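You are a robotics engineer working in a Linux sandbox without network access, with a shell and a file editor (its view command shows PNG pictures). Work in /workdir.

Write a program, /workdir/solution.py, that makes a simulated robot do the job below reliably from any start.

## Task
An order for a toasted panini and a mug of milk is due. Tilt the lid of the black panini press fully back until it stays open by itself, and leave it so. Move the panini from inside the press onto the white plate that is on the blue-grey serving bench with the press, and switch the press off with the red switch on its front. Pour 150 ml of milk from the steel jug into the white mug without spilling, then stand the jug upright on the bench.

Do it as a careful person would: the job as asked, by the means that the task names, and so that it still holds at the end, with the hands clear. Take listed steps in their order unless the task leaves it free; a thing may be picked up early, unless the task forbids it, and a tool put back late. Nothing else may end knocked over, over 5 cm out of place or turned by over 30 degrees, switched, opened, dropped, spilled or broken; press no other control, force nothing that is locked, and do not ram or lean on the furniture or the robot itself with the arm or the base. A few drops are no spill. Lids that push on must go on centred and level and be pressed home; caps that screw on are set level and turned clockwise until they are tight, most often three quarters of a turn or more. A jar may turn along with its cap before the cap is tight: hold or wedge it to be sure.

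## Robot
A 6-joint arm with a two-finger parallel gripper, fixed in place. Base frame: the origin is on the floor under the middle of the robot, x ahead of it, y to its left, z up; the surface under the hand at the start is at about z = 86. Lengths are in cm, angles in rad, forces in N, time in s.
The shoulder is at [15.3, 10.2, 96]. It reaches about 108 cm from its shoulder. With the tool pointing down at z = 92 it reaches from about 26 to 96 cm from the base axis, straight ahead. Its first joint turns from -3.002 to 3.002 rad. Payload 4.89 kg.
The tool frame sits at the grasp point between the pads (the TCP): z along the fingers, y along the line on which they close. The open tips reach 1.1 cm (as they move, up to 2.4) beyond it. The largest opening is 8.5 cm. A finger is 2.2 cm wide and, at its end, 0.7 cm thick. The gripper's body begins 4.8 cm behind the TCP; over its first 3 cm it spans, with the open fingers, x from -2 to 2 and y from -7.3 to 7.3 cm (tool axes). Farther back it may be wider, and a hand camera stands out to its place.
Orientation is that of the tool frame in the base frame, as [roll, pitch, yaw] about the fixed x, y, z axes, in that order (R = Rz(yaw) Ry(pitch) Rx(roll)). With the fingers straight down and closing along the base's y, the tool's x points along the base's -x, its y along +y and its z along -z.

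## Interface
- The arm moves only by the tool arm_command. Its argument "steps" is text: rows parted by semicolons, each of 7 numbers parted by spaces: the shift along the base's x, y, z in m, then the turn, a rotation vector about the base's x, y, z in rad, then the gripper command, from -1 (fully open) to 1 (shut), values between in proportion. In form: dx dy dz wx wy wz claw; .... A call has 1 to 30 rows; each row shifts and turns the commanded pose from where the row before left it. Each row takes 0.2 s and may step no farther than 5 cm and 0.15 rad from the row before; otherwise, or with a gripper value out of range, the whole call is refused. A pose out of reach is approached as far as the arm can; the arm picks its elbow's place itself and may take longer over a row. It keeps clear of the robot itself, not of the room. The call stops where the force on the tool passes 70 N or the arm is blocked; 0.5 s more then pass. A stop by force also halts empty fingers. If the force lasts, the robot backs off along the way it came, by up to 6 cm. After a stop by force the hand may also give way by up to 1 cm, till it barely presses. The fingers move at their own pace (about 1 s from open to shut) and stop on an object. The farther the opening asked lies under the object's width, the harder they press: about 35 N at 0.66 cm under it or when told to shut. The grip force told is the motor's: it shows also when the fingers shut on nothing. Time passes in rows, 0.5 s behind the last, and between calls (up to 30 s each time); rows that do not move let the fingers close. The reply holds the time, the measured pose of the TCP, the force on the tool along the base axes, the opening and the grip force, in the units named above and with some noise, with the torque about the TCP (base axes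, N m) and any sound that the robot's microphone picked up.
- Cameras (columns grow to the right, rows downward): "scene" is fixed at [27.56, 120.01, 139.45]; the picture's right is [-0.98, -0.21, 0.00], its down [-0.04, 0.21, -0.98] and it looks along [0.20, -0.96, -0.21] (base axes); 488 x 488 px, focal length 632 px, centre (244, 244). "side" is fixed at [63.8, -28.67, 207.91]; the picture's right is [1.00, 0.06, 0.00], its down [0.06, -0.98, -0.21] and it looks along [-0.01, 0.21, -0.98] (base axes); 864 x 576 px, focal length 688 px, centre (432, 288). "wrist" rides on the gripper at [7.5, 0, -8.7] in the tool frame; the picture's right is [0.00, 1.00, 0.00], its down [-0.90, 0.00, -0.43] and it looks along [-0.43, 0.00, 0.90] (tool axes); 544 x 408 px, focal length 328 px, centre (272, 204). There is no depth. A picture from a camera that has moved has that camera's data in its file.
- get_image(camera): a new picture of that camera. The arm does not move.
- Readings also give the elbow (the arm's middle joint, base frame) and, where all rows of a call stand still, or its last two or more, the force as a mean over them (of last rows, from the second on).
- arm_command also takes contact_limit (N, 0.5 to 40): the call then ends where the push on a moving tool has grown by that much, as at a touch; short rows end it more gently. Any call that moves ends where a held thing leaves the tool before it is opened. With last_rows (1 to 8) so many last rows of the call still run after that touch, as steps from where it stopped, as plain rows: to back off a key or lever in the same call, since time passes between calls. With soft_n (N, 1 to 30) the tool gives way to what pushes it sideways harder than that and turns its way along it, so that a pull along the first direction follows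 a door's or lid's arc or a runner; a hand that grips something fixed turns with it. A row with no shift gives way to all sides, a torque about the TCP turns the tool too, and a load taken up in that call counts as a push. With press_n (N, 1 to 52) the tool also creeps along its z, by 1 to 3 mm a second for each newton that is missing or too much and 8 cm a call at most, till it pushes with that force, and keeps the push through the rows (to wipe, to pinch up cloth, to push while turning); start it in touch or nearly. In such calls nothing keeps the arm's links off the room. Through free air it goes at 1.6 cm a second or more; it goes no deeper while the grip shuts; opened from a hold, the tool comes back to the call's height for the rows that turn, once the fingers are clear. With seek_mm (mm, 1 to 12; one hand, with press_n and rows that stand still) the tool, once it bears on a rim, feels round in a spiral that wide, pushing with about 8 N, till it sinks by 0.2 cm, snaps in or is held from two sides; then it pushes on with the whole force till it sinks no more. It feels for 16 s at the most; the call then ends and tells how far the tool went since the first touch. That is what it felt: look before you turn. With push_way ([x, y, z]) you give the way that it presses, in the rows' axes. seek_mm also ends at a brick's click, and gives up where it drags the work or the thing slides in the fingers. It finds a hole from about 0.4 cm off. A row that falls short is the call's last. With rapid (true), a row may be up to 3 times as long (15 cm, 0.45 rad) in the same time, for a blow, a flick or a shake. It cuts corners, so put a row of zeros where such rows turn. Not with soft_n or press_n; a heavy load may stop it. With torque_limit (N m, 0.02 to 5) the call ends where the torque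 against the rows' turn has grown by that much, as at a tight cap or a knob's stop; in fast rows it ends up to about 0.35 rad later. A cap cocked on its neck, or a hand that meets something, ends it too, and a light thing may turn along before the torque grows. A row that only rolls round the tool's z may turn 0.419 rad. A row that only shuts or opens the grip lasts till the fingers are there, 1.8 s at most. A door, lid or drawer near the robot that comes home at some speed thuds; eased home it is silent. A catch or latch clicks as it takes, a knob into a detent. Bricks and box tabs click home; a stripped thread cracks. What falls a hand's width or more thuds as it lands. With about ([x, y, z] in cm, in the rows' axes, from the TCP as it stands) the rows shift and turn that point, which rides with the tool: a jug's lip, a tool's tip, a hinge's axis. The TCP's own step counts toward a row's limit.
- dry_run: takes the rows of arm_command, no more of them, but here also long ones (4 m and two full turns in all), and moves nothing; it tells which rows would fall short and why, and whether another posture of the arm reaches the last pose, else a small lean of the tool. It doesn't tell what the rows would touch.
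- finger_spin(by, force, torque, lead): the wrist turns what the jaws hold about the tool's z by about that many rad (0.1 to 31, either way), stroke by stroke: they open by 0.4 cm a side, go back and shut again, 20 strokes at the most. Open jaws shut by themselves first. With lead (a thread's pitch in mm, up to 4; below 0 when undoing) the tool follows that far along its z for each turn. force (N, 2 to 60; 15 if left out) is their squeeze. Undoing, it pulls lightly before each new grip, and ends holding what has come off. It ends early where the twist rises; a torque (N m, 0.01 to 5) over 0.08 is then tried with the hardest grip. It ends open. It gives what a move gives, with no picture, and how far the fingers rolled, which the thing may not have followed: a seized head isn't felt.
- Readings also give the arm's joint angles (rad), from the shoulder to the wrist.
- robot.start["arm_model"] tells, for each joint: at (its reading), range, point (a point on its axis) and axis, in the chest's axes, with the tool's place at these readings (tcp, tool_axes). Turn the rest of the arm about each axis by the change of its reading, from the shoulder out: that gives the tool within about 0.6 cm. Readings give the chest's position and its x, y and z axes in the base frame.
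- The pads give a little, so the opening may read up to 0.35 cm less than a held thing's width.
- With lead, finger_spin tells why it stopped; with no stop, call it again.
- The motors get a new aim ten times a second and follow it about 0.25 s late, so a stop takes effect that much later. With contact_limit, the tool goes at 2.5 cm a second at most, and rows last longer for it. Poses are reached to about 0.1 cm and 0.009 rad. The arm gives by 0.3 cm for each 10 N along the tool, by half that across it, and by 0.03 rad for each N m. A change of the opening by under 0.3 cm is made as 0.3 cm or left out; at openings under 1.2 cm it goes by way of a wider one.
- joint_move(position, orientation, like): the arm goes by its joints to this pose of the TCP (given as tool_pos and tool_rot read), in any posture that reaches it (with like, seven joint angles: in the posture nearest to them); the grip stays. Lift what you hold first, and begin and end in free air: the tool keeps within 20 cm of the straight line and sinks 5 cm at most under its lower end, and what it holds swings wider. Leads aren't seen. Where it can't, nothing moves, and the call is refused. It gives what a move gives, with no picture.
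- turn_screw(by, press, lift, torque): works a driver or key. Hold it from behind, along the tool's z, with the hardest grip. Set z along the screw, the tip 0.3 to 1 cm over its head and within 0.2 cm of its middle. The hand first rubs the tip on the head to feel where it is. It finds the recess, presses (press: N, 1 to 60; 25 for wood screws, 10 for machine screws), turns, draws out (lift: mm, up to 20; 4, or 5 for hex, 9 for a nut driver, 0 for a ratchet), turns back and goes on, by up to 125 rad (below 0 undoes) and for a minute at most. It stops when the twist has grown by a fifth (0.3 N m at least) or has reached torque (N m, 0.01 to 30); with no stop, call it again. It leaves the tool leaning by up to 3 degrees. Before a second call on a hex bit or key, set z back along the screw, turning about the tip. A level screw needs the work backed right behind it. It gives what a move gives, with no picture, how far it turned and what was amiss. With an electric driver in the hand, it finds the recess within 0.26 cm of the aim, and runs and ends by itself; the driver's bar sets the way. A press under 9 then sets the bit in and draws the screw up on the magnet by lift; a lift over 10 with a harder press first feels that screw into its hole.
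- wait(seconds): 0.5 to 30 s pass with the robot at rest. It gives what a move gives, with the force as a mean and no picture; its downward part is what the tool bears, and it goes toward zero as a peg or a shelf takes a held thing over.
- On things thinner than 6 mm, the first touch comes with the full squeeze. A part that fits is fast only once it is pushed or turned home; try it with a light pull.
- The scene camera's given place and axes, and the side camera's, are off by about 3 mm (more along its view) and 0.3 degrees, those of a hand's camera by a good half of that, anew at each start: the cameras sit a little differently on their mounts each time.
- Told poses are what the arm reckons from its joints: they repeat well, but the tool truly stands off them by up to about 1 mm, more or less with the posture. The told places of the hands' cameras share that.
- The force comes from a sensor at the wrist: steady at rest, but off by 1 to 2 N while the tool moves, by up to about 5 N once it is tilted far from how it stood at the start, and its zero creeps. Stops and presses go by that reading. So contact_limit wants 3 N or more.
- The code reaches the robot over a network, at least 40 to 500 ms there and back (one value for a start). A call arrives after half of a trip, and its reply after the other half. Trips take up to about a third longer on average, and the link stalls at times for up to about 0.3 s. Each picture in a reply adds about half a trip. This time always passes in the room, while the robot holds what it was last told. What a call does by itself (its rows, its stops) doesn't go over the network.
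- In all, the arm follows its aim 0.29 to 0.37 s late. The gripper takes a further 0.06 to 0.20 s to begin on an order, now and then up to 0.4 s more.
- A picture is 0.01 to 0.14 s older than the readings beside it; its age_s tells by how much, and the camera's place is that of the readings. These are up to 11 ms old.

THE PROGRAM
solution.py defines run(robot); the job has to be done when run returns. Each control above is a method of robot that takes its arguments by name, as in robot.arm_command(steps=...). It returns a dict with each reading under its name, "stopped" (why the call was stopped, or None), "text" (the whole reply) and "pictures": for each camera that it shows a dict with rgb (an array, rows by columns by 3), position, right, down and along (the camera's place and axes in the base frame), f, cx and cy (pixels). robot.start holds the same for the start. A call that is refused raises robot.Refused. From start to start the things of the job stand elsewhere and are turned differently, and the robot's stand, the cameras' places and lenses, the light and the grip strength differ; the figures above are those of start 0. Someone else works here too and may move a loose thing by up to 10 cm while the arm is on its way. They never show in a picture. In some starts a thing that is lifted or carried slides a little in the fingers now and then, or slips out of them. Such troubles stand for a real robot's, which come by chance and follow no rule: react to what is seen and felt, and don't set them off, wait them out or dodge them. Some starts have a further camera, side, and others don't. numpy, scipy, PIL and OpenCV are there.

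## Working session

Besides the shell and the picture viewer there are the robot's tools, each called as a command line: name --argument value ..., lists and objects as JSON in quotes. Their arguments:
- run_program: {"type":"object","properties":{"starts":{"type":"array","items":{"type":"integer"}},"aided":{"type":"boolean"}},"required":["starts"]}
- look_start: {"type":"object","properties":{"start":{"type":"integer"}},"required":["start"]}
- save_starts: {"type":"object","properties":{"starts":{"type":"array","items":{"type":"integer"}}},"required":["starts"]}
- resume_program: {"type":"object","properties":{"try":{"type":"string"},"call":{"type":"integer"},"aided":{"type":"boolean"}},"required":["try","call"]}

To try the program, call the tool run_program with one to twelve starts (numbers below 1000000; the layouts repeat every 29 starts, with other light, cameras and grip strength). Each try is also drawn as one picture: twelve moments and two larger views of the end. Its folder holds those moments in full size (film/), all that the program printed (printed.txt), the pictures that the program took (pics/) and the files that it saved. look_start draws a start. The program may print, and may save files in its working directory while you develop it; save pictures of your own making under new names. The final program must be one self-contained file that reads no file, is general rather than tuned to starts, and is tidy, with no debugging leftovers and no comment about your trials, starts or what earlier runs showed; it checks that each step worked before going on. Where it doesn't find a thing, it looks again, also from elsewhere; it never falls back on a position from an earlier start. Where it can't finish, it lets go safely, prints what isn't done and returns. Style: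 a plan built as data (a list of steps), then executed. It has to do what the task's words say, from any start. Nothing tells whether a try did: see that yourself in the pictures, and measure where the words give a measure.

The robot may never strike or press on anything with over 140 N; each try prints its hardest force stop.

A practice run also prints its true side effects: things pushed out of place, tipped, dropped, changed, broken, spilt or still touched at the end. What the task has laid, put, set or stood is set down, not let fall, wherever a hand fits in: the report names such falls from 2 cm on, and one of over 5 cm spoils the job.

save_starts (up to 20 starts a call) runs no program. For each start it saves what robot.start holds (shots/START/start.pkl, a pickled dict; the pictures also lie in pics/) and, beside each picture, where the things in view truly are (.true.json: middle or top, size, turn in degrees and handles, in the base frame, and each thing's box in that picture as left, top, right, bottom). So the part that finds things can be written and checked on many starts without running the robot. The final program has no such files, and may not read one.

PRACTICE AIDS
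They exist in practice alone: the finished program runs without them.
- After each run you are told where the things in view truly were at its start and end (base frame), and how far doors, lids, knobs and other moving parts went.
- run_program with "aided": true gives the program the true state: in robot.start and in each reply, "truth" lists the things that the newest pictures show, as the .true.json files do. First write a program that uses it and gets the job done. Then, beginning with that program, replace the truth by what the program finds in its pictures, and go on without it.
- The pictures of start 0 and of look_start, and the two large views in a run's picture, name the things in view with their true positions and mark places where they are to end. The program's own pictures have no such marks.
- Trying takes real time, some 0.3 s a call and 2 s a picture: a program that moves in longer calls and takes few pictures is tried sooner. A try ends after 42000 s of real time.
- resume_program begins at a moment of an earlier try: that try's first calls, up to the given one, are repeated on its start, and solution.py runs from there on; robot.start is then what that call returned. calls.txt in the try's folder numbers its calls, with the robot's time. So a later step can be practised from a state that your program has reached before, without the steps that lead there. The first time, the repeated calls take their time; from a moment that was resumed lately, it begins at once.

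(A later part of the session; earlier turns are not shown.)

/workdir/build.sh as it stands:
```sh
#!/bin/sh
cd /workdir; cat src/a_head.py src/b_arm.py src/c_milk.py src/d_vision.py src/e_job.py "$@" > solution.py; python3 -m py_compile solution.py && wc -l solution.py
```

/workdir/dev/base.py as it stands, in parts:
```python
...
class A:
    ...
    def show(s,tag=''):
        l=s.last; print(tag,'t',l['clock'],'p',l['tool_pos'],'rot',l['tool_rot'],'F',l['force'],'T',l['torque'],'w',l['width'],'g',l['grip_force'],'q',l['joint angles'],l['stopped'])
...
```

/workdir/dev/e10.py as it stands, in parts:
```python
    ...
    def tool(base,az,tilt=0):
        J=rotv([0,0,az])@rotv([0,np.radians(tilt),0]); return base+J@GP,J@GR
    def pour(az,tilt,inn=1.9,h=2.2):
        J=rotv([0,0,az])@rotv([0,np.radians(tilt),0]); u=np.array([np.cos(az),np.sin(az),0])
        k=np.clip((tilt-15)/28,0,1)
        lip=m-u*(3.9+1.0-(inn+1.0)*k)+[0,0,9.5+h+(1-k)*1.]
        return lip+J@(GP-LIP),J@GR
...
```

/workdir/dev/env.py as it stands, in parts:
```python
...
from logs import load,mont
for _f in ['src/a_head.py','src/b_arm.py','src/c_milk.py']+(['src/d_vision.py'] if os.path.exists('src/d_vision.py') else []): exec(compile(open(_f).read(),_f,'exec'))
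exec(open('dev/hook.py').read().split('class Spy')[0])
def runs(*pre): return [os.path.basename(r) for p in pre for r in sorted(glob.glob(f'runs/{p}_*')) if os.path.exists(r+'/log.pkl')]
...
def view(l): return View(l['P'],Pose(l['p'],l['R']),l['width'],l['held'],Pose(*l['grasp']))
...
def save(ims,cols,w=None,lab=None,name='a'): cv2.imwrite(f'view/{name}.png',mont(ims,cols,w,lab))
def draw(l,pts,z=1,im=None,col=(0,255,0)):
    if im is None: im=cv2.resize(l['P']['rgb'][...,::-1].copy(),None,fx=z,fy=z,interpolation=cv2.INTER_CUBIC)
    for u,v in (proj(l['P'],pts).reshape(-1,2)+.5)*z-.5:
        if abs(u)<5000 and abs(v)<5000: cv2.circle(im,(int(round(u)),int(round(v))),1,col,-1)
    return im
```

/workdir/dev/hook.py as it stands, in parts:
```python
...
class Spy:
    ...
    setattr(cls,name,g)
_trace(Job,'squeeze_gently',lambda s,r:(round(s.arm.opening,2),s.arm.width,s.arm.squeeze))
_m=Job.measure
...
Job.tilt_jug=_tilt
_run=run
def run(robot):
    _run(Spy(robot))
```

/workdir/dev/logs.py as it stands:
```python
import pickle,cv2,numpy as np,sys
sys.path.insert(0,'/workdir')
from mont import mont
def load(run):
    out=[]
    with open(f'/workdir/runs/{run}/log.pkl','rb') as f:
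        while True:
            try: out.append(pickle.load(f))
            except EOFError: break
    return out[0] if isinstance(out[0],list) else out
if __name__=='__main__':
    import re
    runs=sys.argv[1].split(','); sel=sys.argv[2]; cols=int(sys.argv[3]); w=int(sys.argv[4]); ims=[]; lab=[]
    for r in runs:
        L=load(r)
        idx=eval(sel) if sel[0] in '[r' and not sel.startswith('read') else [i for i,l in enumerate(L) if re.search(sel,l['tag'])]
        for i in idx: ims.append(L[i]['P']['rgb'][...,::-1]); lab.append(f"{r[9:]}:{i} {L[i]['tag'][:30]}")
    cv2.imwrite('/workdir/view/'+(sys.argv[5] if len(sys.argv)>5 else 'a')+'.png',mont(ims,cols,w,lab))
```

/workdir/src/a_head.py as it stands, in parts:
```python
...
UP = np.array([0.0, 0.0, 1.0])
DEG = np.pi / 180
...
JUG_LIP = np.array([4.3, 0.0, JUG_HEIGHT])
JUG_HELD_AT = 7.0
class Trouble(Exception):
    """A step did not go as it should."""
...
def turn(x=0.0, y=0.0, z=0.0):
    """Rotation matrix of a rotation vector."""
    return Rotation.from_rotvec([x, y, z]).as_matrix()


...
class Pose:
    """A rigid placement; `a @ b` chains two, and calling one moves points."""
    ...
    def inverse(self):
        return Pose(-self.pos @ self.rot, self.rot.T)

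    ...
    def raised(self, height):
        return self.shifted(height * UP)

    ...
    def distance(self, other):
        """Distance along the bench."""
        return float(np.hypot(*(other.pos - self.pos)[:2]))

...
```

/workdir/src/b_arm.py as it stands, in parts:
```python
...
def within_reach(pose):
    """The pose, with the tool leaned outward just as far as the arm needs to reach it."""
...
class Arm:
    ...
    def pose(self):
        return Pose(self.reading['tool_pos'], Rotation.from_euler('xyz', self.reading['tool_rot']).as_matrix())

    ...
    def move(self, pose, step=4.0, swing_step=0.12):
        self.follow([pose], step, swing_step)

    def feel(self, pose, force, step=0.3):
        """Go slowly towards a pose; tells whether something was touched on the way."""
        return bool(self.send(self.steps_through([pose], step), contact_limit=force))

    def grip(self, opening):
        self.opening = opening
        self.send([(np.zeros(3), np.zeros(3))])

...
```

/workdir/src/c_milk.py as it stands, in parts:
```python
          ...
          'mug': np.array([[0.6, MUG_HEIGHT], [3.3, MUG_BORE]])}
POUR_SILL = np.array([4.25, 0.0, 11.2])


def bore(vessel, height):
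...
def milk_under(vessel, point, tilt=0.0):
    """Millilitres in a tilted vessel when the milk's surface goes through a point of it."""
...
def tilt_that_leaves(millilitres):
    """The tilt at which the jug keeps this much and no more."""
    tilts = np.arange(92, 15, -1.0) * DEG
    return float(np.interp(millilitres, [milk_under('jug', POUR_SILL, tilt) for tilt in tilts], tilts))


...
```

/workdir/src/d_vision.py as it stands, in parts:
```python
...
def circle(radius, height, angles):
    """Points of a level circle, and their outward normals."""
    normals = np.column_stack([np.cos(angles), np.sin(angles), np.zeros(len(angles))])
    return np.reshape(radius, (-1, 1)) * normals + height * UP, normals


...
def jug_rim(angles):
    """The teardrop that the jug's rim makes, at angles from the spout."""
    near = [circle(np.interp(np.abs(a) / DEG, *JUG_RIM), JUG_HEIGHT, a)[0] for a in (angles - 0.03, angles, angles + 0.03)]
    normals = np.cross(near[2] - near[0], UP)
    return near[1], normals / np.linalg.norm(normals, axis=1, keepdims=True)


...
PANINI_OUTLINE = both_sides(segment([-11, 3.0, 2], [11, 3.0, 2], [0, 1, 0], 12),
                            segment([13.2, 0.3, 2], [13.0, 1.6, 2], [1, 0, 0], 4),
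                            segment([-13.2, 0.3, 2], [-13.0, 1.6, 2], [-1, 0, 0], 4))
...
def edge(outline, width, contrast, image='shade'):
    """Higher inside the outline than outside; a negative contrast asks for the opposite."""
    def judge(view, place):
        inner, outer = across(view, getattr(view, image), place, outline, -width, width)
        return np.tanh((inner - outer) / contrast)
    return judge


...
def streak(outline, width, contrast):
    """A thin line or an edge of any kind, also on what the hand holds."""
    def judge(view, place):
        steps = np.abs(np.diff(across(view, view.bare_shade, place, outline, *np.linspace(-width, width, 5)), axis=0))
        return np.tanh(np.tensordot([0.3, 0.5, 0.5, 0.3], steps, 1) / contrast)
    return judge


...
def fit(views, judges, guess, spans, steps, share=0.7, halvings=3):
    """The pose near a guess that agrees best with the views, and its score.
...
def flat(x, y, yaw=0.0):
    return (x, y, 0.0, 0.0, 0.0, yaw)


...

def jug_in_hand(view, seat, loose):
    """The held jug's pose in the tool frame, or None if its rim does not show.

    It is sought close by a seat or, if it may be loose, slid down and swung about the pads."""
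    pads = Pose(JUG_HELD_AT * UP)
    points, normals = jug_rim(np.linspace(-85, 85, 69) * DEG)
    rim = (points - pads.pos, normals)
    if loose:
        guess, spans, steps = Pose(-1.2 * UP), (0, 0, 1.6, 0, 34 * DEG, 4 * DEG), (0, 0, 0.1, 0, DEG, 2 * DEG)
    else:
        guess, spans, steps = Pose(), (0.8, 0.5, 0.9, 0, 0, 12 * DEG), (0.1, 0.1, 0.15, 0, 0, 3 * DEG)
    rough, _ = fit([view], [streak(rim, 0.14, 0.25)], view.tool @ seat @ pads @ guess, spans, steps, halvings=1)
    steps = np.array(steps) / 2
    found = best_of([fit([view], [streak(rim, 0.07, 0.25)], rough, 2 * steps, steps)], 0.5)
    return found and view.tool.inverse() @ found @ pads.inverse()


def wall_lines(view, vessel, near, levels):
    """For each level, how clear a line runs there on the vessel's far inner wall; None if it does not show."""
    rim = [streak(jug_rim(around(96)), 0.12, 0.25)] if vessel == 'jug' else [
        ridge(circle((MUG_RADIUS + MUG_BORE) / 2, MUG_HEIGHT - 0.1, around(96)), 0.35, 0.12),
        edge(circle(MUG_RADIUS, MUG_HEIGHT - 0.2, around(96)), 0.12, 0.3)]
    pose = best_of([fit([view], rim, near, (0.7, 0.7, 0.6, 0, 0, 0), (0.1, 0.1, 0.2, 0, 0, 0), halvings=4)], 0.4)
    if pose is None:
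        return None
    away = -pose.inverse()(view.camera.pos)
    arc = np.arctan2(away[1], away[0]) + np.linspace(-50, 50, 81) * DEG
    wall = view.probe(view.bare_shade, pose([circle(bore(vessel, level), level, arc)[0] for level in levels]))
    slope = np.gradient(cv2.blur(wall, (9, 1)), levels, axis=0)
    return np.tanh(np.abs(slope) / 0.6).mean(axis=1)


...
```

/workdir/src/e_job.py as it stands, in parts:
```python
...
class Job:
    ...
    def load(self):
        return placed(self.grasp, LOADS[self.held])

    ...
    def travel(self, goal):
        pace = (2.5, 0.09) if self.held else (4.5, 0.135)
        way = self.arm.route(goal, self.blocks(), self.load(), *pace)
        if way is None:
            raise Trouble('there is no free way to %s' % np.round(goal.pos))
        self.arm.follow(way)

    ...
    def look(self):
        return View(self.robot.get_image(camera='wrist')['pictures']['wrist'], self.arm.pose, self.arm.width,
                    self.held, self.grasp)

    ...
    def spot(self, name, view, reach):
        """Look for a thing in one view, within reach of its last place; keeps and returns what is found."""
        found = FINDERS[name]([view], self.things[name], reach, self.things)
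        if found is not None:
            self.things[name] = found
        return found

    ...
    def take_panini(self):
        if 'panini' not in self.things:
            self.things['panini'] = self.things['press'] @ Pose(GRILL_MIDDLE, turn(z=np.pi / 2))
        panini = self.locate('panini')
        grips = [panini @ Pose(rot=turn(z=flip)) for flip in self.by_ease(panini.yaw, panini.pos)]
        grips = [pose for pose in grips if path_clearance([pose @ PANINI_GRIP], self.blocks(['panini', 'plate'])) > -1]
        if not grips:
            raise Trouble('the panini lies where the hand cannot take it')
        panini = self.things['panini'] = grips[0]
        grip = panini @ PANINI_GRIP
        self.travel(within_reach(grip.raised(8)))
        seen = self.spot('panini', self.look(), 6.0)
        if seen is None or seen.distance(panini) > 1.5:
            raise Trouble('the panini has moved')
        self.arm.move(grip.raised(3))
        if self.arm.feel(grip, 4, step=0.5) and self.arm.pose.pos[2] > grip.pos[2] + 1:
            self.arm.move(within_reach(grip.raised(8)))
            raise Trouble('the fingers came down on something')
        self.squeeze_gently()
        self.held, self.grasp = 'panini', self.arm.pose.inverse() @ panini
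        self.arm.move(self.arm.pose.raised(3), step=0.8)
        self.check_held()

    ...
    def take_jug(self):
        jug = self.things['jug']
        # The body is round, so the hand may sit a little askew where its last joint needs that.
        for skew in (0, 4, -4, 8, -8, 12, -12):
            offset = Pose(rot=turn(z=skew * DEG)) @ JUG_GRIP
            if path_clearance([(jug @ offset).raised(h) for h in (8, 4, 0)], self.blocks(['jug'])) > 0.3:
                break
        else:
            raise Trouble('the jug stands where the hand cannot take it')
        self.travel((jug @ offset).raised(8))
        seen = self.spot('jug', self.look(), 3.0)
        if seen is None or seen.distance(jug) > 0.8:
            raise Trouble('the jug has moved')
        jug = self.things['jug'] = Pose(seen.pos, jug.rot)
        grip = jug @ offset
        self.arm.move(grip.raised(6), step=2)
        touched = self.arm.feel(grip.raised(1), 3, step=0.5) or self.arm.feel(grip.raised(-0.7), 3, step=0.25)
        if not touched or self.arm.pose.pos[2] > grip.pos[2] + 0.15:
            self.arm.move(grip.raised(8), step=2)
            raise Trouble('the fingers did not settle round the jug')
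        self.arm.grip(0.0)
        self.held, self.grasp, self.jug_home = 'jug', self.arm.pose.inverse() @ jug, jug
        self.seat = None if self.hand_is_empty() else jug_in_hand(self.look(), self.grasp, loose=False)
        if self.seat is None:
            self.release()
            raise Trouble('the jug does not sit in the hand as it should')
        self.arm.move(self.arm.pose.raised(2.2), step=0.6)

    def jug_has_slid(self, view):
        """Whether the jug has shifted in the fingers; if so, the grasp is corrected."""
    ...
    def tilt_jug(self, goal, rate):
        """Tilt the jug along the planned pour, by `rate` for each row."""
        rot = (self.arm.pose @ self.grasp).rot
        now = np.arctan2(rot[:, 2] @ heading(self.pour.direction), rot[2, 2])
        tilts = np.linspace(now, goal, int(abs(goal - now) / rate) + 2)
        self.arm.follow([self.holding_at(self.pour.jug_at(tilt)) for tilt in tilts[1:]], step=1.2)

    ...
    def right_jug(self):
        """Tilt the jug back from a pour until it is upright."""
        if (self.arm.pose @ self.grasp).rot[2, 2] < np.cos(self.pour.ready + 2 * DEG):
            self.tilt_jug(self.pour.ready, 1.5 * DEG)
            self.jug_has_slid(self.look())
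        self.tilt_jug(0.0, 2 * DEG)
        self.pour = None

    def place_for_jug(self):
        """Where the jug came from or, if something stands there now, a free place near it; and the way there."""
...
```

View /workdir/view/a.png

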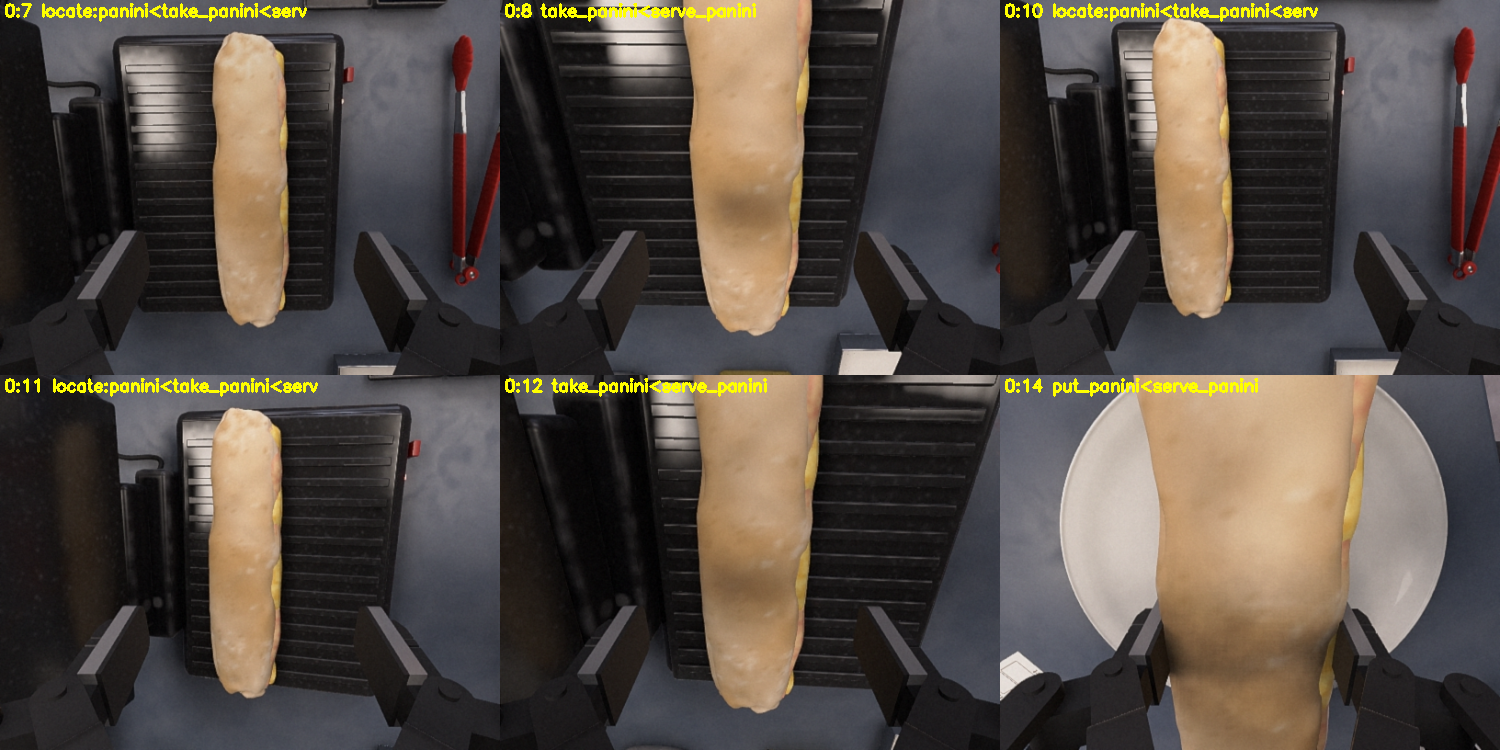

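```bash
cd /workdir && cat > dev/t_swing.py <<'E'
exec(open('dev/env.py').read())
L=load('016_start1')
pads=Pose(JUG_HELD_AT*UP)
v0=view(L[23]); seat=jug_in_hand(v0,Pose(*L[23]['grasp']),False)
ims=[]
for i in (25,26,27):
    v=view(L[i])
    points,normals=jug_rim(np.linspace(-110,110,89)*DEG); rim=(points-pads.pos,normals)
    b=circle(4.25,0.3,np.linspace(-50,50,31)*DEG); base=(b[0]-pads.pos,b[1])
    for a in range(-60,-29,3):
        p,s=fit([v],[streak(rim,.14,.25),streak(base,.2,.15)],v.tool@seat@pads@Pose(rot=turn(y=a*DEG)),(1.2,0,1.6,0,0,4*DEG),(.1,0,.1,0,0,2*DEG),halvings=1)
        d=(v.tool@seat@pads).inverse()@p
        print(i,a,round(s,2),d.pos.round(2),end=' | ')
    print()
    p,s=fit([v],[streak(rim,.14,.25),streak(base,.2,.15)],v.tool@seat@pads@Pose(rot=turn(y=-45*DEG)),(1.2,0,1.6,0,15*DEG,4*DEG),(.2,0,.1,0,DEG,2*DEG),halvings=2)
    d=(v.tool@seat@pads).inverse()@p; print('best',s,d.pos.round(2),(Rotation.from_matrix(d.rot).as_rotvec()/DEG).round(1))
    im=draw(L[i],p(np.vstack([rim[0],base[0]])),1); ims.append(cv2.convertScaleAbs(im,alpha=1.5))
save(ims,3,544)
E
python3 dev/t_swing.py
```

```text
25 -60 0.53 [2.07 0.   0.19] | 25 -57 0.5 [2.04 0.   0.11] | 25 -54 0.51 [1.53 0.   0.49] | 25 -51 0.56 [1.44 0.   0.51] | 25 -48 0.58 [0.91 0.   0.12] | 25 -45 0.52 [1.34 0.   0.35] | 25 -42 0.54 [1.15 0.   0.36] | 25 -39 0.52 [0.98 0.   0.15] | 25 -36 0.49 [0.72 0.   0.03] | 25 -33 0.46 [ 0.46  0.   -0.06] | 25 -30 0.44 [ 0.15  0.   -0.26] | 
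best 0.6174588547296598 [1.04 0.   0.3 ] [ -0.4 -48.5   1. ]
26 -60 0.52 [1.4  0.   0.23] | 26 -57 0.57 [ 0.59  0.   -1.39] | 26 -54 0.6 [ 0.59  0.   -1.23] | 26 -51 0.62 [ 0.3   0.   -1.53] | 26 -48 0.62 [1.22 0.   0.45] | 26 -45 0.65 [ 0.78 -0.    0.21] | 26 -42 0.65 [-0.04 -0.   -0.71] | 26 -39 0.6 [-0.01  0.   -0.14] | 26 -36 0.55 [ 0.56  0.   -0.09] | 26 -33 0.56 [ 0.57  0.   -0.05] | 26 -30 0.51 [0.56 0.   1.13] | 
best 0.6980360353176057 [0.78 0.   0.  ] [ -0. -46.  -0.]
27 -60 0.51 [1.65 0.   0.55] | 27 -57 0.55 [ 1.5  -0.    0.57] | 27 -54 0.51 [1.65 0.   0.41] | 27 -51 0.53 [ 0.27  0.   -1.57] | 27 -48 0.61 [ 1.25 -0.    0.49] | 27 -45 0.67 [-0.07  0.   -1.27] | 27 -42 0.7 [-0.07  0.   -0.74] | 27 -39 0.67 [-0.01  0.   -0.14] | 27 -36 0.56 [ 0.44 -0.   -0.18] | 27 -33 0.62 [ 0.5   0.   -0.03] | 27 -30 0.52 [0.74 0.   0.02] | 
best 0.7088354365824109 [-0.09 -0.   -0.9 ] [ -0.2 -42.7   0.5]
```

View /workdir/view/a.png

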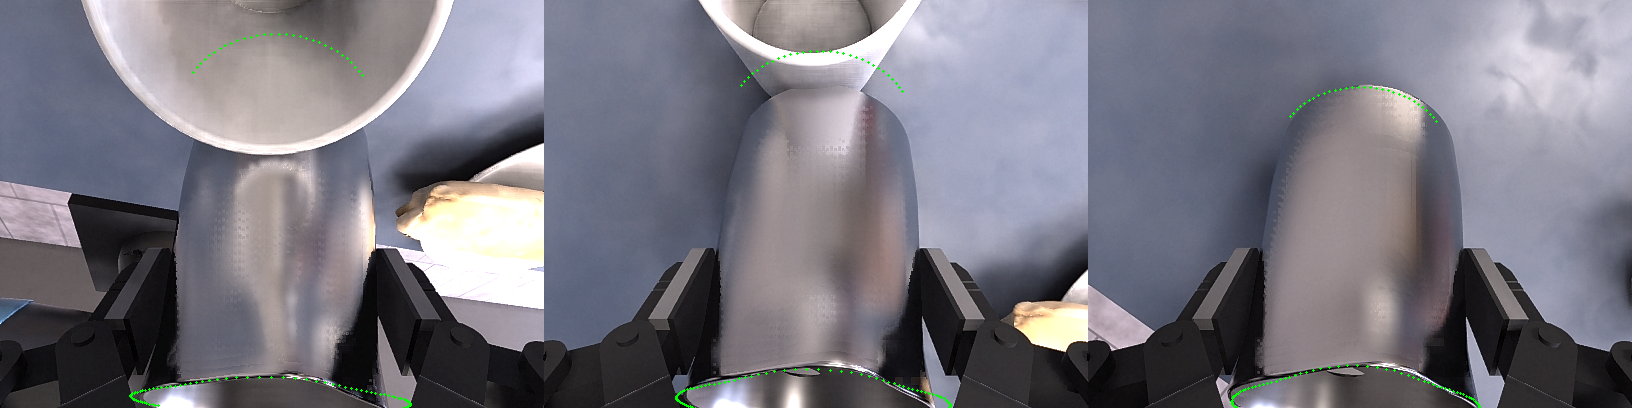

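```bash
cd /workdir && python3 - <<'E'
import re
s=open('src/d_vision.py').read()
a=s.index('def jug_in_hand'); b=s.index('def wall_lines')
new='''def jug_in_hand(view, seat, loose):
    """The held jug's pose in the tool frame, or None if its rim does not show.

    It is sought close by a seat or, if it may be loose, slid down and swung about the pads."""
    pads = Pose(JUG_HELD_AT * UP)
    points, normals = jug_rim(np.linspace(-85, 85, 69) * DEG)
    rim = (points - pads.pos, normals)
    centre = view.tool @ seat @ pads
    if loose:
        guesses = [centre @ Pose(rot=turn(y=angle)) @ Pose(-1.0 * UP) for angle in np.arange(-56, 25, 1.5) * DEG]
        spans, steps = (0, 0, 1.4, 0, 0, 12 * DEG), (0, 0, 0.1, 0, DEG, 4 * DEG)
    else:
        guesses, spans, steps = [centre], (0.8, 0.5, 0.9, 0, 0, 12 * DEG), (0.1, 0.1, 0.15, 0, 0, 3 * DEG)
    rough = best_of([fit([view], [streak(rim, 0.14, 0.25)], guess, spans, steps, halvings=0) for guess in guesses], 0.0)
    found = rough and best_of([fit([view], [streak(rim, 0.07, 0.25)], rough, 1.5 * np.array(steps), np.array(steps) / 2)], 0.5)
    return found and view.tool.inverse() @ found @ pads.inverse()


'''
open('src/d_vision.py','w').write(s[:a]+new+s[b:])
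E
cat > dev/t_swing.py <<'E'
exec(open('dev/env.py').read())
_b=best_of; SC=[]
def best_of(f,l): SC.append(max(x[1] for x in f)); return _b(f,l)
for r in runs(*sys.argv[1:]):
    seat=None; out=[]
    for i,l in enumerate(load(r)):
        if l['held']!='jug': seat=None; continue
        v=view(l); t=time.time()
        if seat is None: seat=jug_in_hand(v,Pose(*l['grasp']),False); out.append(f"\n   {i} seat {SC[-1]:.2f} w{l['width']}:"); continue
        s=jug_in_hand(v,seat,True)
        if s is None: out.append(f'{i} NONE {SC[-2]:.2f} {SC[-1]:.2f}|'); continue
        d=seat.inverse()@s; rv=Rotation.from_matrix(d.rot).as_rotvec()/DEG
        out.append(f"{i} {SC[-1]:.2f} w{l['width']} z{(d([0,0,7])-[0,0,7])[2]:.1f} p{rv[1]:.0f} y{rv[2]:.0f} L{np.linalg.norm(s(JUG_LIP)-seat(JUG_LIP)):.2f}|")
    print(r,' '.join(out),round(time.time()-t,2))
E
python3 dev/t_swing.py 015 016
```

```text
015_start29 
   19 seat 0.93 w7.76: 20 0.94 w7.67 z-0.5 p3 y-0 L0.75| 21 0.93 w7.67 z-0.7 p-25 y-1 L1.97| 22 0.94 w7.64 z-0.9 p-22 y-0 L1.53| 23 0.94 w7.64 z-0.9 p-20 y-1 L1.38| 24 0.95 w7.64 z-0.9 p-19 y-1 L1.25| 0.13
015_start37 
   19 seat 0.81 w7.77: 20 0.86 w7.77 z-0.1 p0 y1 L0.10| 21 0.84 w7.73 z-0.2 p-19 y1 L1.72| 22 0.80 w7.73 z-0.4 p-22 y0 L1.91| 23 0.87 w7.73 z-0.3 p-21 y-0 L1.93| 24 0.79 w7.73 z-0.3 p-22 y0 L1.95| 0.13
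015_start40 
   19 seat 0.95 w7.76: 20 0.87 w7.76 z-0.0 p0 y1 L0.10| 21 0.98 w7.76 z-0.1 p0 y0 L0.12| 22 0.85 w7.76 z-0.0 p0 y1 L0.10| 23 0.85 w7.76 z-0.1 p0 y1 L0.11| 24 0.95 w7.76 z-0.1 p-0 y0 L0.11| 0.13
015_start42 
   19 seat 0.85 w7.77: 20 0.87 w7.77 z0.1 p0 y-1 L0.13| 21 0.97 w7.77 z-0.1 p-0 y-1 L0.15| 22 0.88 w7.77 z0.0 p0 y-0 L0.04| 23 0.86 w7.77 z-0.1 p1 y-1 L0.16| 24 0.85 w7.77 z0.1 p0 y-1 L0.09| 0.13
015_start47 
   19 seat 0.92 w7.77: 20 0.87 w7.77 z0.0 p0 y-0 L0.04| 21 0.94 w7.77 z-0.1 p-0 y0 L0.06| 22 0.89 w7.77 z-0.2 p-1 y0 L0.12| 23 0.88 w7.77 z-0.2 p-0 y0 L0.21| 24 0.93 w7.77 z-0.1 p-0 y-0 L0.06| 0.13
015_start48 
   19 seat 0.94 w7.74: 20 0.89 w7.74 z-0.0 p0 y-1 L0.08| 21 0.95 w7.74 z-0.0 p-0 y-1 L0.08| 22 0.91 w7.74 z-0.0 p0 y-1 L0.10| 23 0.89 w7.74 z-0.0 p0 y-1 L0.12| 24 0.91 w7.74 z-0.2 p0 y0 L0.23| 0.13
015_start50 
   19 seat 0.84 w7.76: 20 0.91 w7.76 z-0.0 p-0 y0 L0.03| 21 0.97 w7.76 z0.0 p-1 y-0 L0.09| 22 0.88 w7.76 z0.0 p0 y-1 L0.11| 23 0.90 w7.76 z-0.0 p-0 y-1 L0.08| 24 0.84 w7.76 z0.0 p-0 y-1 L0.08| 0.13
015_start53 
   19 seat 0.88 w7.75: 20 0.90 w7.75 z-0.1 p-0 y1 L0.11| 21 0.88 w7.75 z0.1 p-1 y0 L0.18| 22 0.92 w7.71 z-0.2 p-10 y0 L0.82| 23 0.90 w7.71 z-0.2 p-10 y0 L0.82| 24 0.84 w7.64 z-0.8 p-8 y1 L0.56| 0.13
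016_start0 
   27 seat 0.88 w7.75: 28 0.94 w7.75 z-0.1 p0 y1 L0.17| 29 0.96 w7.75 z-0.0 p-0 y0 L0.03| 30 0.95 w7.75 z-0.1 p-0 y1 L0.09| 31 0.94 w7.75 z-0.1 p0 y1 L0.15| 32 0.87 w7.75 z-0.1 p0 y-0 L0.12| 
   46 seat 0.92 w7.79: 47 0.96 w7.75 z-0.1 p-0 y1 L0.09| 48 0.98 w7.75 z-0.1 p-1 y0 L0.07| 49 0.95 w7.75 z-0.1 p-1 y-0 L0.05| 50 0.94 w7.75 z-0.1 p-0 y1 L0.09| 51 0.88 w7.75 z-0.2 p1 y-1 L0.22| 
   65 seat 0.91 w7.75: 66 0.96 w7.75 z-0.1 p0 y1 L0.12| 67 0.97 w7.75 z0.0 p-1 y0 L0.11| 68 0.91 w7.75 z0.1 p-1 y1 L0.16| 69 0.91 w7.75 z0.1 p-0 y1 L0.10| 70 0.87 w7.75 z-0.0 p-0 y-0 L0.04| 0.13
016_start1 
   23 seat 0.96 w7.76: 24 0.91 w7.76 z-0.1 p-1 y0 L0.04| 25 0.51 w7.6 z-0.4 p-48 y2 L4.17| 26 0.60 w7.56 z-0.5 p-46 y1 L3.99| 27 0.60 w7.56 z-0.5 p-46 y2 L3.99| 
   33 seat 0.90 w7.88: 34 0.87 w7.64 z-0.2 p0 y1 L0.24| 35 0.98 w7.64 z-0.2 p1 y1 L0.30| 36 0.96 w7.64 z-0.2 p0 y-0 L0.28| 37 0.85 w7.64 z-0.3 p1 y0 L0.37| 38 0.85 w7.64 z-0.3 p1 y0 L0.42| 
   52 seat 0.94 w7.76: 53 0.90 w7.76 z-0.1 p0 y-0 L0.07| 54 0.99 w7.76 z-0.1 p0 y0 L0.11| 55 0.96 w7.76 z-0.1 p0 y-1 L0.09| 56 0.89 w7.76 z-0.1 p0 y-0 L0.06| 57 0.92 w7.76 z-0.0 p0 y0 L0.06| 
   71 seat 0.94 w7.76: 72 0.89 w7.76 z-0.1 p-0 y-1 L0.12| 73 0.98 w7.76 z-0.1 p0 y-0 L0.07| 74 0.96 w7.76 z-0.1 p-0 y-1 L0.12| 75 0.87 w7.76 z-0.1 p0 y-0 L0.12| 76 0.91 w7.76 z-0.1 p0 y-0 L0.08| 
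   90 seat 0.94 w7.76: 91 0.90 w7.76 z-0.0 p-0 y1 L0.07| 92 0.99 w7.76 z-0.0 p0 y0 L0.04| 93 0.97 w7.76 z-0.0 p0 y0 L0.04| 94 0.88 w7.76 z0.0 p-0 y1 L0.07| 95 0.91 w7.68 z-0.4 p3 y-3 L0.66| 
   109 seat 0.94 w7.8: 110 0.91 w7.76 z-0.0 p0 y0 L0.02| 111 0.99 w7.76 z-0.0 p-0 y-0 L0.03| 112 0.96 w7.76 z0.0 p-0 y-0 L0.09| 113 0.88 w7.76 z-0.0 p0 y0 L0.03| 114 0.92 w7.76 z-0.0 p0 y0 L0.03| 0.13
```

```bash
cd /workdir && python3 - <<'E'
def sub(f,a,b):
    s=open(f).read(); assert s.count(a)==1,(f,a,s.count(a)); open(f,'w').write(s.replace(a,b))
sub('src/d_vision.py',"np.array(steps) / 2)], 0.5)","np.array(steps) / 2)],\n                              0.35 if loose else 0.6)")
sub('src/c_milk.py',"POUR_SILL = np.array([4.25, 0.0, 11.2])\n","POUR_SILL = np.array([4.25, 0.0, 11.2])\nPOUR_HEAD = 0.25  # how high the milk stands over the sill when the stream thins out\n")
sub('src/c_milk.py',"""    return float(np.interp(millilitres, [milk_under('jug', POUR_SILL, tilt) for tilt in tilts], tilts))""",
"""    kept = [milk_under('jug', POUR_SILL + turn(y=-tilt) @ (POUR_HEAD * UP), tilt) for tilt in tilts]
    return float(np.interp(millilitres, kept, tilts))""")
sub('src/e_job.py',"""        if (self.arm.pose @ self.grasp).rot[2, 2] < np.cos(self.pour.ready + 2 * DEG):
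            self.tilt_jug(self.pour.ready, 1.5 * DEG)
            self.jug_has_slid(self.look())
""","""        self.jug_has_slid(self.look())
        if (self.arm.pose @ self.grasp).rot[2, 2] < np.cos(self.pour.ready + 2 * DEG):
            self.tilt_jug(self.pour.ready, 1.5 * DEG)
            self.jug_has_slid(self.look())
""")
sub('src/e_job.py',"""        if not touched or self.arm.pose.pos[2] > grip.pos[2] + 0.15:
""","""        settled = touched and self.arm.pose.pos[2] < grip.pos[2] + 0.15
        if not settled or jug_in_hand(self.look(), self.arm.pose.inverse() @ jug, loose=False) is None:
""")
sub('src/e_job.py',"""        self.travel(within_reach(grip.raised(8)))
        seen = self.spot('panini', self.look(), 6.0)
        if seen is None or seen.distance(panini) > 1.5:
            raise Trouble('the panini has moved')
        self.arm.move(grip.raised(3))
        if self.arm.feel(grip, 4, step=0.5) and self.arm.pose.pos[2] > grip.pos[2] + 1:
""","""        self.travel(within_reach(grip.raised(8)))
        seen = self.spot('panini', self.look(), 6.0)
        if seen is None or seen.distance(panini) > 1.5:
            raise Trouble('the panini has moved')
        self.arm.move(grip.raised(3.3))
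        blocked = not lies_at(self.look(), panini)
        if blocked or (self.arm.feel(grip, 3, step=0.35) and self.arm.pose.pos[2] > grip.pos[2] + 1):
""")
sub('src/e_job.py',"raise Trouble('the fingers came down on something')","raise Trouble('the way down to the panini is not free')")
sub('src/d_vision.py',"def jug_in_hand(view","""def lies_at(view, panini):
    \"\"\"Whether both long sides of the panini show where they should.\"\"\"
    return fit([view], [edge(PANINI_OUTLINE, 0.8, 0.12, 'warmth')], panini, flat(0, 0.5), flat(0, 0.25), 0.4, halvings=0)[1] > 0.65


def jug_in_hand(view""")
s=open('dev/hook.py').read()
s=s.replace("_run=run","""_la=lies_at
def lies_at(view,p):
    print('   lies',round(fit([view],[edge(PANINI_OUTLINE,0.8,0.12,'warmth')],p,flat(0,0.5),flat(0,0.25),0.4,halvings=0)[1],2)); return _la(view,p)
_run=run""")
s=s.replace("    _run(Spy(robot))","""    import builtins
    _p=builtins.print; out=[]
    globals()['print']=lambda *a: out.append(' '.join(str(x).strip() for x in a))
    try: _run(Spy(robot))
    finally: _p(' | '.join(o for o in out if not o.startswith('done')), '| DONE',sum(o.startswith('done') for o in out))""")
s=s.replace("(round(s.arm.opening,2),s.arm.width,s.arm.squeeze)","(s.arm.width,s.arm.squeeze)")
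open('dev/hook.py','w').write(s)
E
./build.sh dev/hook.py; python3 - <<'E'
exec(open('/workdir/dev/env.py').read())
for v in (205,150,100,68,55,45): print(v,round(tilt_that_leaves(v)/DEG,1))
E
```

```text
1408 solution.py
205 60.3
150 65.9
100 71.6
68 75.8
55 77.7
45 79.2
```

run_program --starts '[2,3,5,6,7,8]'

```text
start 2: the program ran to its end; ended at 498 s after 231 calls; force stops 0; side effects: none; picture: runs/019_start2/film.png
truly, at the start (base frame, cm): panini press lid middle [90.4, -7.0, 97.9], turned to 11.5 degrees (shut 0.0, open 100.0); cheese panini middle [88.0, -7.0, 93.6], turned 0.0 degrees; side plate middle [43.5, -29.8, 87.0], turned 134.0 degrees; panini press switch middle [77.9, -18.0, 88.7], turned to 7.0 degrees (shut -7.0, open 7.0); steel milk jug middle [35.2, 15.6, 91.5], turned -26.0 degrees; mug middle [44.2, 0.0, 90.7], turned 92.0 degrees; serving bench top [70.0, -58.3, 86.0], turned -90.0 degrees
truly, at the end (base frame, cm): panini press lid middle [107.8, -7.0, 106.1], turned to 100.0 degrees (shut 0.0, open 100.0); cheese panini middle [43.4, -29.9, 89.7], turned 0.0 degrees; side plate middle [43.5, -29.8, 87.0], turned 134.0 degrees; panini press switch middle [78.0, -18.1, 88.8], turned to -7.0 degrees (shut -7.0, open 7.0); steel milk jug middle [34.7, 16.0, 91.5], turned -26.0 degrees; mug middle [44.2, 0.0, 90.7], turned 92.0 degrees; serving bench top [70.0, -58.3, 86.0], turned -90.0 degrees; tongs middle [64.0, -8.6, 87.5], turned -90.0 degrees
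truly, parts that move: panini press lid turns from 0 (shut) to 100 (open) degrees: 11.5 at the start, 11.5 to 100 on the way, 100 at the end; panini press switch turns from -7 (shut) to 7 (open) degrees: 7 at the start, -7 to 7 on the way, -7 at the end; spray bottle trigger turns from 0 (shut) to 20 (open) degrees: -0 at the start, -0 to -0 on the way, -0 at the end
lies 0.93 |  squeeze_gently 66.0 (6.23, 6.6) | heard click 105.2 | measure jug 201.5 129.5 | poured to 78.2 177.7 7.75 34.2 | slid 181.4 7.75 [ 0.    0.   -0.26] [-0.  1.  3.] | slid 187.1 7.75 [-0.    0.    0.24] [ 0. -1. -3.] | slid 203.9 7.69 [-0.01 -0.   -0.32] [0. 2. 3.] | measure jug 62.7 230.5 | measure mug 134.7 251.7 | poured to 78.5 298.1 7.75 36.3 | slid 301.8 7.75 [-0.   -0.    0.01] [-0. -1.  4.] | slid 307.1 7.72 [-0.    0.   -0.22] [-0.  1. -3.] | measure jug 57.4 349.7 | measure mug 138.5 371.0 | poured to 78.6 417.4 7.75 35.0 | measure jug 55.0 469.0 | measure mug 139.8 490.3 | The mug holds about 143 ml. | DONE 7

start 3: the program ran to its end; ended at 273 s after 124 calls; force stops 0; side effects: none; picture: runs/019_start3/film.png
truly, at the start (base frame, cm): panini press lid middle [90.4, -12.0, 97.9], turned to 11.5 degrees (shut 0.0, open 100.0); cheese panini middle [88.0, -12.0, 93.6], turned 0.0 degrees; side plate middle [46.4, -30.6, 87.0], turned 1.0 degrees; panini press switch middle [77.9, -23.0, 88.7], turned to 7.0 degrees (shut -7.0, open 7.0); steel milk jug middle [52.0, 28.7, 91.5], turned -95.0 degrees; mug middle [44.9, -10.0, 90.7], turned -23.0 degrees; serving bench top [70.0, -63.3, 86.0], turned -90.0 degrees
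truly, at the end (base frame, cm): panini press lid middle [107.8, -12.0, 106.1], turned to 100.0 degrees (shut 0.0, open 100.0); cheese panini middle [46.7, -31.4, 89.7], turned -14.0 degrees; side plate middle [46.4, -30.6, 87.0], turned 1.0 degrees; steel milk jug middle [52.2, 28.8, 91.5], turned -95.0 degrees; mug middle [44.9, -10.0, 90.7], turned -22.0 degrees; serving bench top [70.0, -63.3, 86.0], turned -90.0 degrees; tongs middle [64.0, -13.6, 87.5], turned -90.0 degrees; paper napkin middle [67.1, 20.8, 86.4], its own corners [[59.5, 29.2, 86.4], [58.7, 13.2, 86.4], [74.7, 12.4, 86.4], [75.5, 28.4, 86.4]], 100% lying open; paper napkin middle [67.7, 20.8, 86.2], its own corners [[60.0, 29.1, 86.2], [59.4, 13.1, 86.2], [75.4, 12.5, 86.2], [76.0, 28.5, 86.2]], 100% lying open; paper napkin middle [67.4, 21.2, 86.3], its own corners [[59.3, 29.1, 86.3], [59.5, 13.1, 86.3], [75.5, 13.3, 86.3], [75.3, 29.3, 86.3]], 100% lying open; paper napkin middle [68.0, 21.2, 86.2], its own corners [[59.7, 28.9, 86.2], [60.3, 12.9, 86.2], [76.3, 13.5, 86.2], [75.7, 29.5, 86.2]], 100% lying open; napkin tray middle [68.0, 21.0, 87.1], turned -90.0 degrees
truly, parts that move: panini press lid turns from 0 (shut) to 100 (open) degrees: 11.5 at the start, 11.5 to 100 on the way, 100 at the end; panini press switch turns from -7 (shut) to 7 (open) degrees: 7 at the start, -7 to 7 on the way, -7 at the end; spray bottle trigger turns from 0 (shut) to 20 (open) degrees: -0 at the start, -0 to -0 on the way, -0 at the end
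lies 0.92 |  squeeze_gently 71.6 (6.25, 6.6) | heard click 111.2 | measure jug 211.3 136.5 | poured to 76.7 187.7 7.75 36.2 | measure jug 62.1 241.7 | measure mug 137.6 264.0 | The mug holds about 143 ml. | DONE 7

start 5: the program ran to its end; ended at 495 s after 249 calls; force stops 0; side effects: none; picture: runs/019_start5/film.png
truly, at the start (base frame, cm): panini press lid middle [90.4, -2.0, 97.9], turned to 11.5 degrees (shut 0.0, open 100.0); cheese panini middle [88.0, -2.0, 93.6], turned 0.0 degrees; side plate middle [45.4, -29.3, 87.0], turned -12.0 degrees; panini press switch middle [77.9, -13.0, 88.7], turned to 7.0 degrees (shut -7.0, open 7.0); steel milk jug middle [45.4, 33.4, 91.5], turned 27.0 degrees; mug middle [33.3, 12.7, 90.7], turned -146.0 degrees; serving bench top [70.0, -53.3, 86.0], turned -90.0 degrees
truly, at the end (base frame, cm): panini press lid middle [107.8, -2.0, 106.1], turned to 100.0 degrees (shut 0.0, open 100.0); cheese panini middle [45.5, -29.2, 89.7], turned 1.0 degrees; side plate middle [45.4, -29.3, 87.0], turned -12.0 degrees; panini press switch middle [77.9, -13.0, 88.8], turned to -7.0 degrees (shut -7.0, open 7.0); steel milk jug middle [46.7, 35.3, 91.5], turned 23.0 degrees; mug middle [33.3, 12.7, 90.7], turned -146.0 degrees; serving bench top [70.0, -53.3, 86.0], turned -90.0 degrees; tongs middle [64.0, -3.6, 87.5], turned -90.0 degrees; loyalty card middle [61.5, -25.5, 86.0], turned -87.0 degrees
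truly, parts that move: panini press lid turns from 0 (shut) to 100 (open) degrees: 11.5 at the start, 11.5 to 100 on the way, 100 at the end; panini press switch turns from -7 (shut) to 7 (open) degrees: 7 at the start, -7 to 7 on the way, -7 at the end
lies 0.94 |  squeeze_gently 64.6 (6.28, 4.1) | heard click 103.3 | measure jug 201.5 127.4 | poured to 78.2 169.6 7.76 21.7 | slid 184.8 7.72 [ 0.05  0.   -0.33] [-0. -9.  2.] | measure jug 62.1 214.2 | measure mug 133.4 235.2 | poured to 78.7 274.6 7.72 21.1 | measure jug 58.6 319.1 | measure mug 139.2 340.0 | slid 367.2 7.4 [ 0.53 -0.   -2.14] [  2. -14. -15.] | pour the milk into the mug: the jug has slid in the fingers | poured to 78.5 420.3 7.76 20.6 | measure jug 54.4 464.7 | measure mug 139.2 485.7 | The mug holds about 143 ml. | DONE 7

start 6: the program ran to its end; ended at 113 s after 67 calls; force stops 0; side effects: none; picture: runs/019_start6/film.png
truly, at the start (base frame, cm): panini press lid middle [90.4, -2.0, 97.9], turned to 11.5 degrees (shut 0.0, open 100.0); cheese panini middle [88.0, -2.0, 93.6], turned 0.0 degrees; side plate middle [40.6, -28.9, 87.0], turned 129.0 degrees; panini press switch middle [77.9, -13.0, 88.7], turned to 7.0 degrees (shut -7.0, open 7.0); steel milk jug middle [41.1, 22.7, 91.5], turned -93.0 degrees; mug middle [40.7, -8.4, 90.7], turned 168.0 degrees; serving bench top [70.0, -53.3, 86.0], turned -90.0 degrees
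truly, at the end (base frame, cm): panini press lid middle [107.8, -2.0, 106.1], turned to 100.0 degrees (shut 0.0, open 100.0); cheese panini middle [88.0, -2.0, 93.7], turned 0.0 degrees; side plate middle [40.6, -28.9, 87.0], turned 129.0 degrees; panini press switch middle [77.9, -13.0, 88.7], turned to 7.0 degrees (shut -7.0, open 7.0); steel milk jug middle [41.1, 22.7, 91.5], turned -93.0 degrees; mug middle [40.7, -8.4, 90.7], turned 168.0 degrees; serving bench top [70.0, -53.3, 86.0], turned -90.0 degrees; tongs middle [64.0, -3.6, 87.5], turned -90.0 degrees; loyalty card middle [61.5, -25.5, 86.0], turned -87.0 degrees
truly, parts that move: panini press lid turns from 0 (shut) to 100 (open) degrees: 11.5 at the start, 11.5 to 100 on the way, 100 at the end; panini press switch turns from -7 (shut) to 7 (open) degrees: 7 at the start, 7 to 7 on the way, 7 at the end; spray bottle trigger turns from 0 (shut) to 20 (open) degrees: -0 at the start, -0 to -0 on the way, -0 at the end
move the panini onto the plate: the panini has moved | move the panini onto the plate: the panini has moved | move the panini onto the plate: the panini has moved | move the panini onto the plate: the panini has moved | move the panini onto the plate: the panini has moved | move the panini onto the plate: the panini has moved | NOT DONE: move the panini onto the plate; switch the press off; pour the milk into the mug; stand the jug on the bench; take the hand clear | DONE 2

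start 7: the program ran to its end; ended at 350 s after 173 calls; force stops 0; side effects: none; picture: runs/019_start7/film.png
truly, at the start (base frame, cm): panini press lid middle [90.4, -7.0, 97.9], turned to 11.5 degrees (shut 0.0, open 100.0); cheese panini middle [88.0, -7.0, 93.6], turned 0.0 degrees; side plate middle [38.6, -29.6, 87.0], turned 15.0 degrees; panini press switch middle [77.9, -18.0, 88.7], turned to 7.0 degrees (shut -7.0, open 7.0); steel milk jug middle [33.1, 18.7, 91.5], turned 113.0 degrees; mug middle [36.8, -4.3, 90.7], turned -151.0 degrees; serving bench top [70.0, -58.3, 86.0], turned -90.0 degrees
truly, at the end (base frame, cm): panini press lid middle [107.9, -7.0, 106.1], turned to 100.0 degrees (shut 0.0, open 100.0); cheese panini middle [38.5, -29.8, 89.7], turned -29.0 degrees; side plate middle [38.6, -29.6, 87.0], turned 15.0 degrees; panini press switch middle [78.0, -18.1, 88.8], turned to -7.0 degrees (shut -7.0, open 7.0); steel milk jug middle [33.4, 18.6, 91.5], turned 114.0 degrees; mug middle [36.8, -4.3, 90.7], turned -151.0 degrees; serving bench top [70.0, -58.3, 86.0], turned -90.0 degrees; tongs middle [64.0, -8.6, 87.5], turned -90.0 degrees
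truly, parts that move: panini press lid turns from 0 (shut) to 100 (open) degrees: 11.5 at the start, 11.5 to 100 on the way, 100 at the end; panini press switch turns from -7 (shut) to 7 (open) degrees: 7 at the start, -7 to 7 on the way, -7 at the end; spray bottle trigger turns from 0 (shut) to 20 (open) degrees: -0 at the start, -0 to -0 on the way, -0 at the end
lies 0.9 |  squeeze_gently 66.7 (6.28, 4.2) | heard click 105.4 | measure jug 217.2 128.5 | poured to 75.9 170.6 7.75 23.7 | measure jug 76.2 215.6 | measure mug 134.7 236.4 | poured to 76.3 275.6 7.75 22.4 | measure jug 69.7 320.5 | measure mug 139.2 341.6 | The mug holds about 143 ml. | DONE 7

start 8: the program ran to its end; ended at 328 s after 174 calls; force stops 0; side effects: none; picture: runs/019_start8/film.png
truly, at the start (base frame, cm): panini press lid middle [85.4, -12.0, 97.9], turned to 11.5 degrees (shut 0.0, open 100.0); cheese panini middle [83.0, -12.0, 93.6], turned 0.0 degrees; side plate middle [31.1, -36.8, 87.0], turned -84.0 degrees; panini press switch middle [72.9, -23.0, 88.7], turned to 7.0 degrees (shut -7.0, open 7.0); steel milk jug middle [40.7, 4.0, 91.5], turned 59.0 degrees; mug middle [30.4, -16.9, 90.7], turned -79.0 degrees; serving bench top [65.0, -63.3, 86.0], turned -90.0 degrees
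truly, at the end (base frame, cm): panini press lid middle [102.9, -12.0, 106.1], turned to 100.0 degrees (shut 0.0, open 100.0); cheese panini middle [31.2, -36.8, 89.7], turned 61.0 degrees; side plate middle [31.1, -36.8, 87.0], turned -84.0 degrees; panini press switch middle [73.0, -23.1, 88.8], turned to -7.0 degrees (shut -7.0, open 7.0); steel milk jug middle [40.7, 4.0, 91.5], turned 59.0 degrees; mug middle [30.4, -16.9, 90.7], turned -79.0 degrees; serving bench top [65.0, -63.3, 86.0], turned -90.0 degrees; tongs middle [59.0, -13.6, 87.5], turned -90.0 degrees; paper napkin middle [62.1, 20.8, 86.4], its own corners [[54.5, 29.2, 86.4], [53.7, 13.2, 86.4], [69.7, 12.4, 86.4], [70.5, 28.4, 86.4]], 100% lying open; paper napkin middle [62.7, 20.8, 86.2], its own corners [[55.0, 29.1, 86.2], [54.4, 13.1, 86.2], [70.4, 12.5, 86.2], [71.0, 28.5, 86.2]], 100% lying open; paper napkin middle [62.4, 21.2, 86.3], its own corners [[54.3, 29.0, 86.3], [54.5, 13.1, 86.3], [70.5, 13.3, 86.3], [70.3, 29.3, 86.3]], 100% lying open; paper napkin middle [63.0, 21.2, 86.2], its own corners [[54.7, 28.9, 86.2], [55.3, 12.9, 86.2], [71.3, 13.5, 86.2], [70.7, 29.5, 86.2]], 100% lying open; napkin tray middle [63.0, 21.0, 87.1], turned -90.0 degrees
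truly, parts that move: panini press lid turns from 0 (shut) to 100 (open) degrees: 11.5 at the start, 11.5 to 100 on the way, 100 at the end; panini press switch turns from -7 (shut) to 7 (open) degrees: 7 at the start, -7 to 7 on the way, -7 at the end; spray bottle trigger turns from 0 (shut) to 20 (open) degrees: -0 at the start, -0 to -0 on the way, -0 at the end
lies 0.91 |  squeeze_gently 60.9 (6.23, 5.5) | heard click 104.8 | measure jug 210.8 127.3 | poured to 76.8 164.5 7.75 35.6 | measure jug 69.7 206.2 | measure mug 135.7 226.0 | poured to 77.2 260.5 7.75 35.8 | measure jug 62.7 302.4 | measure mug 139.2 322.0 | The mug holds about 144 ml. | DONE 7
```

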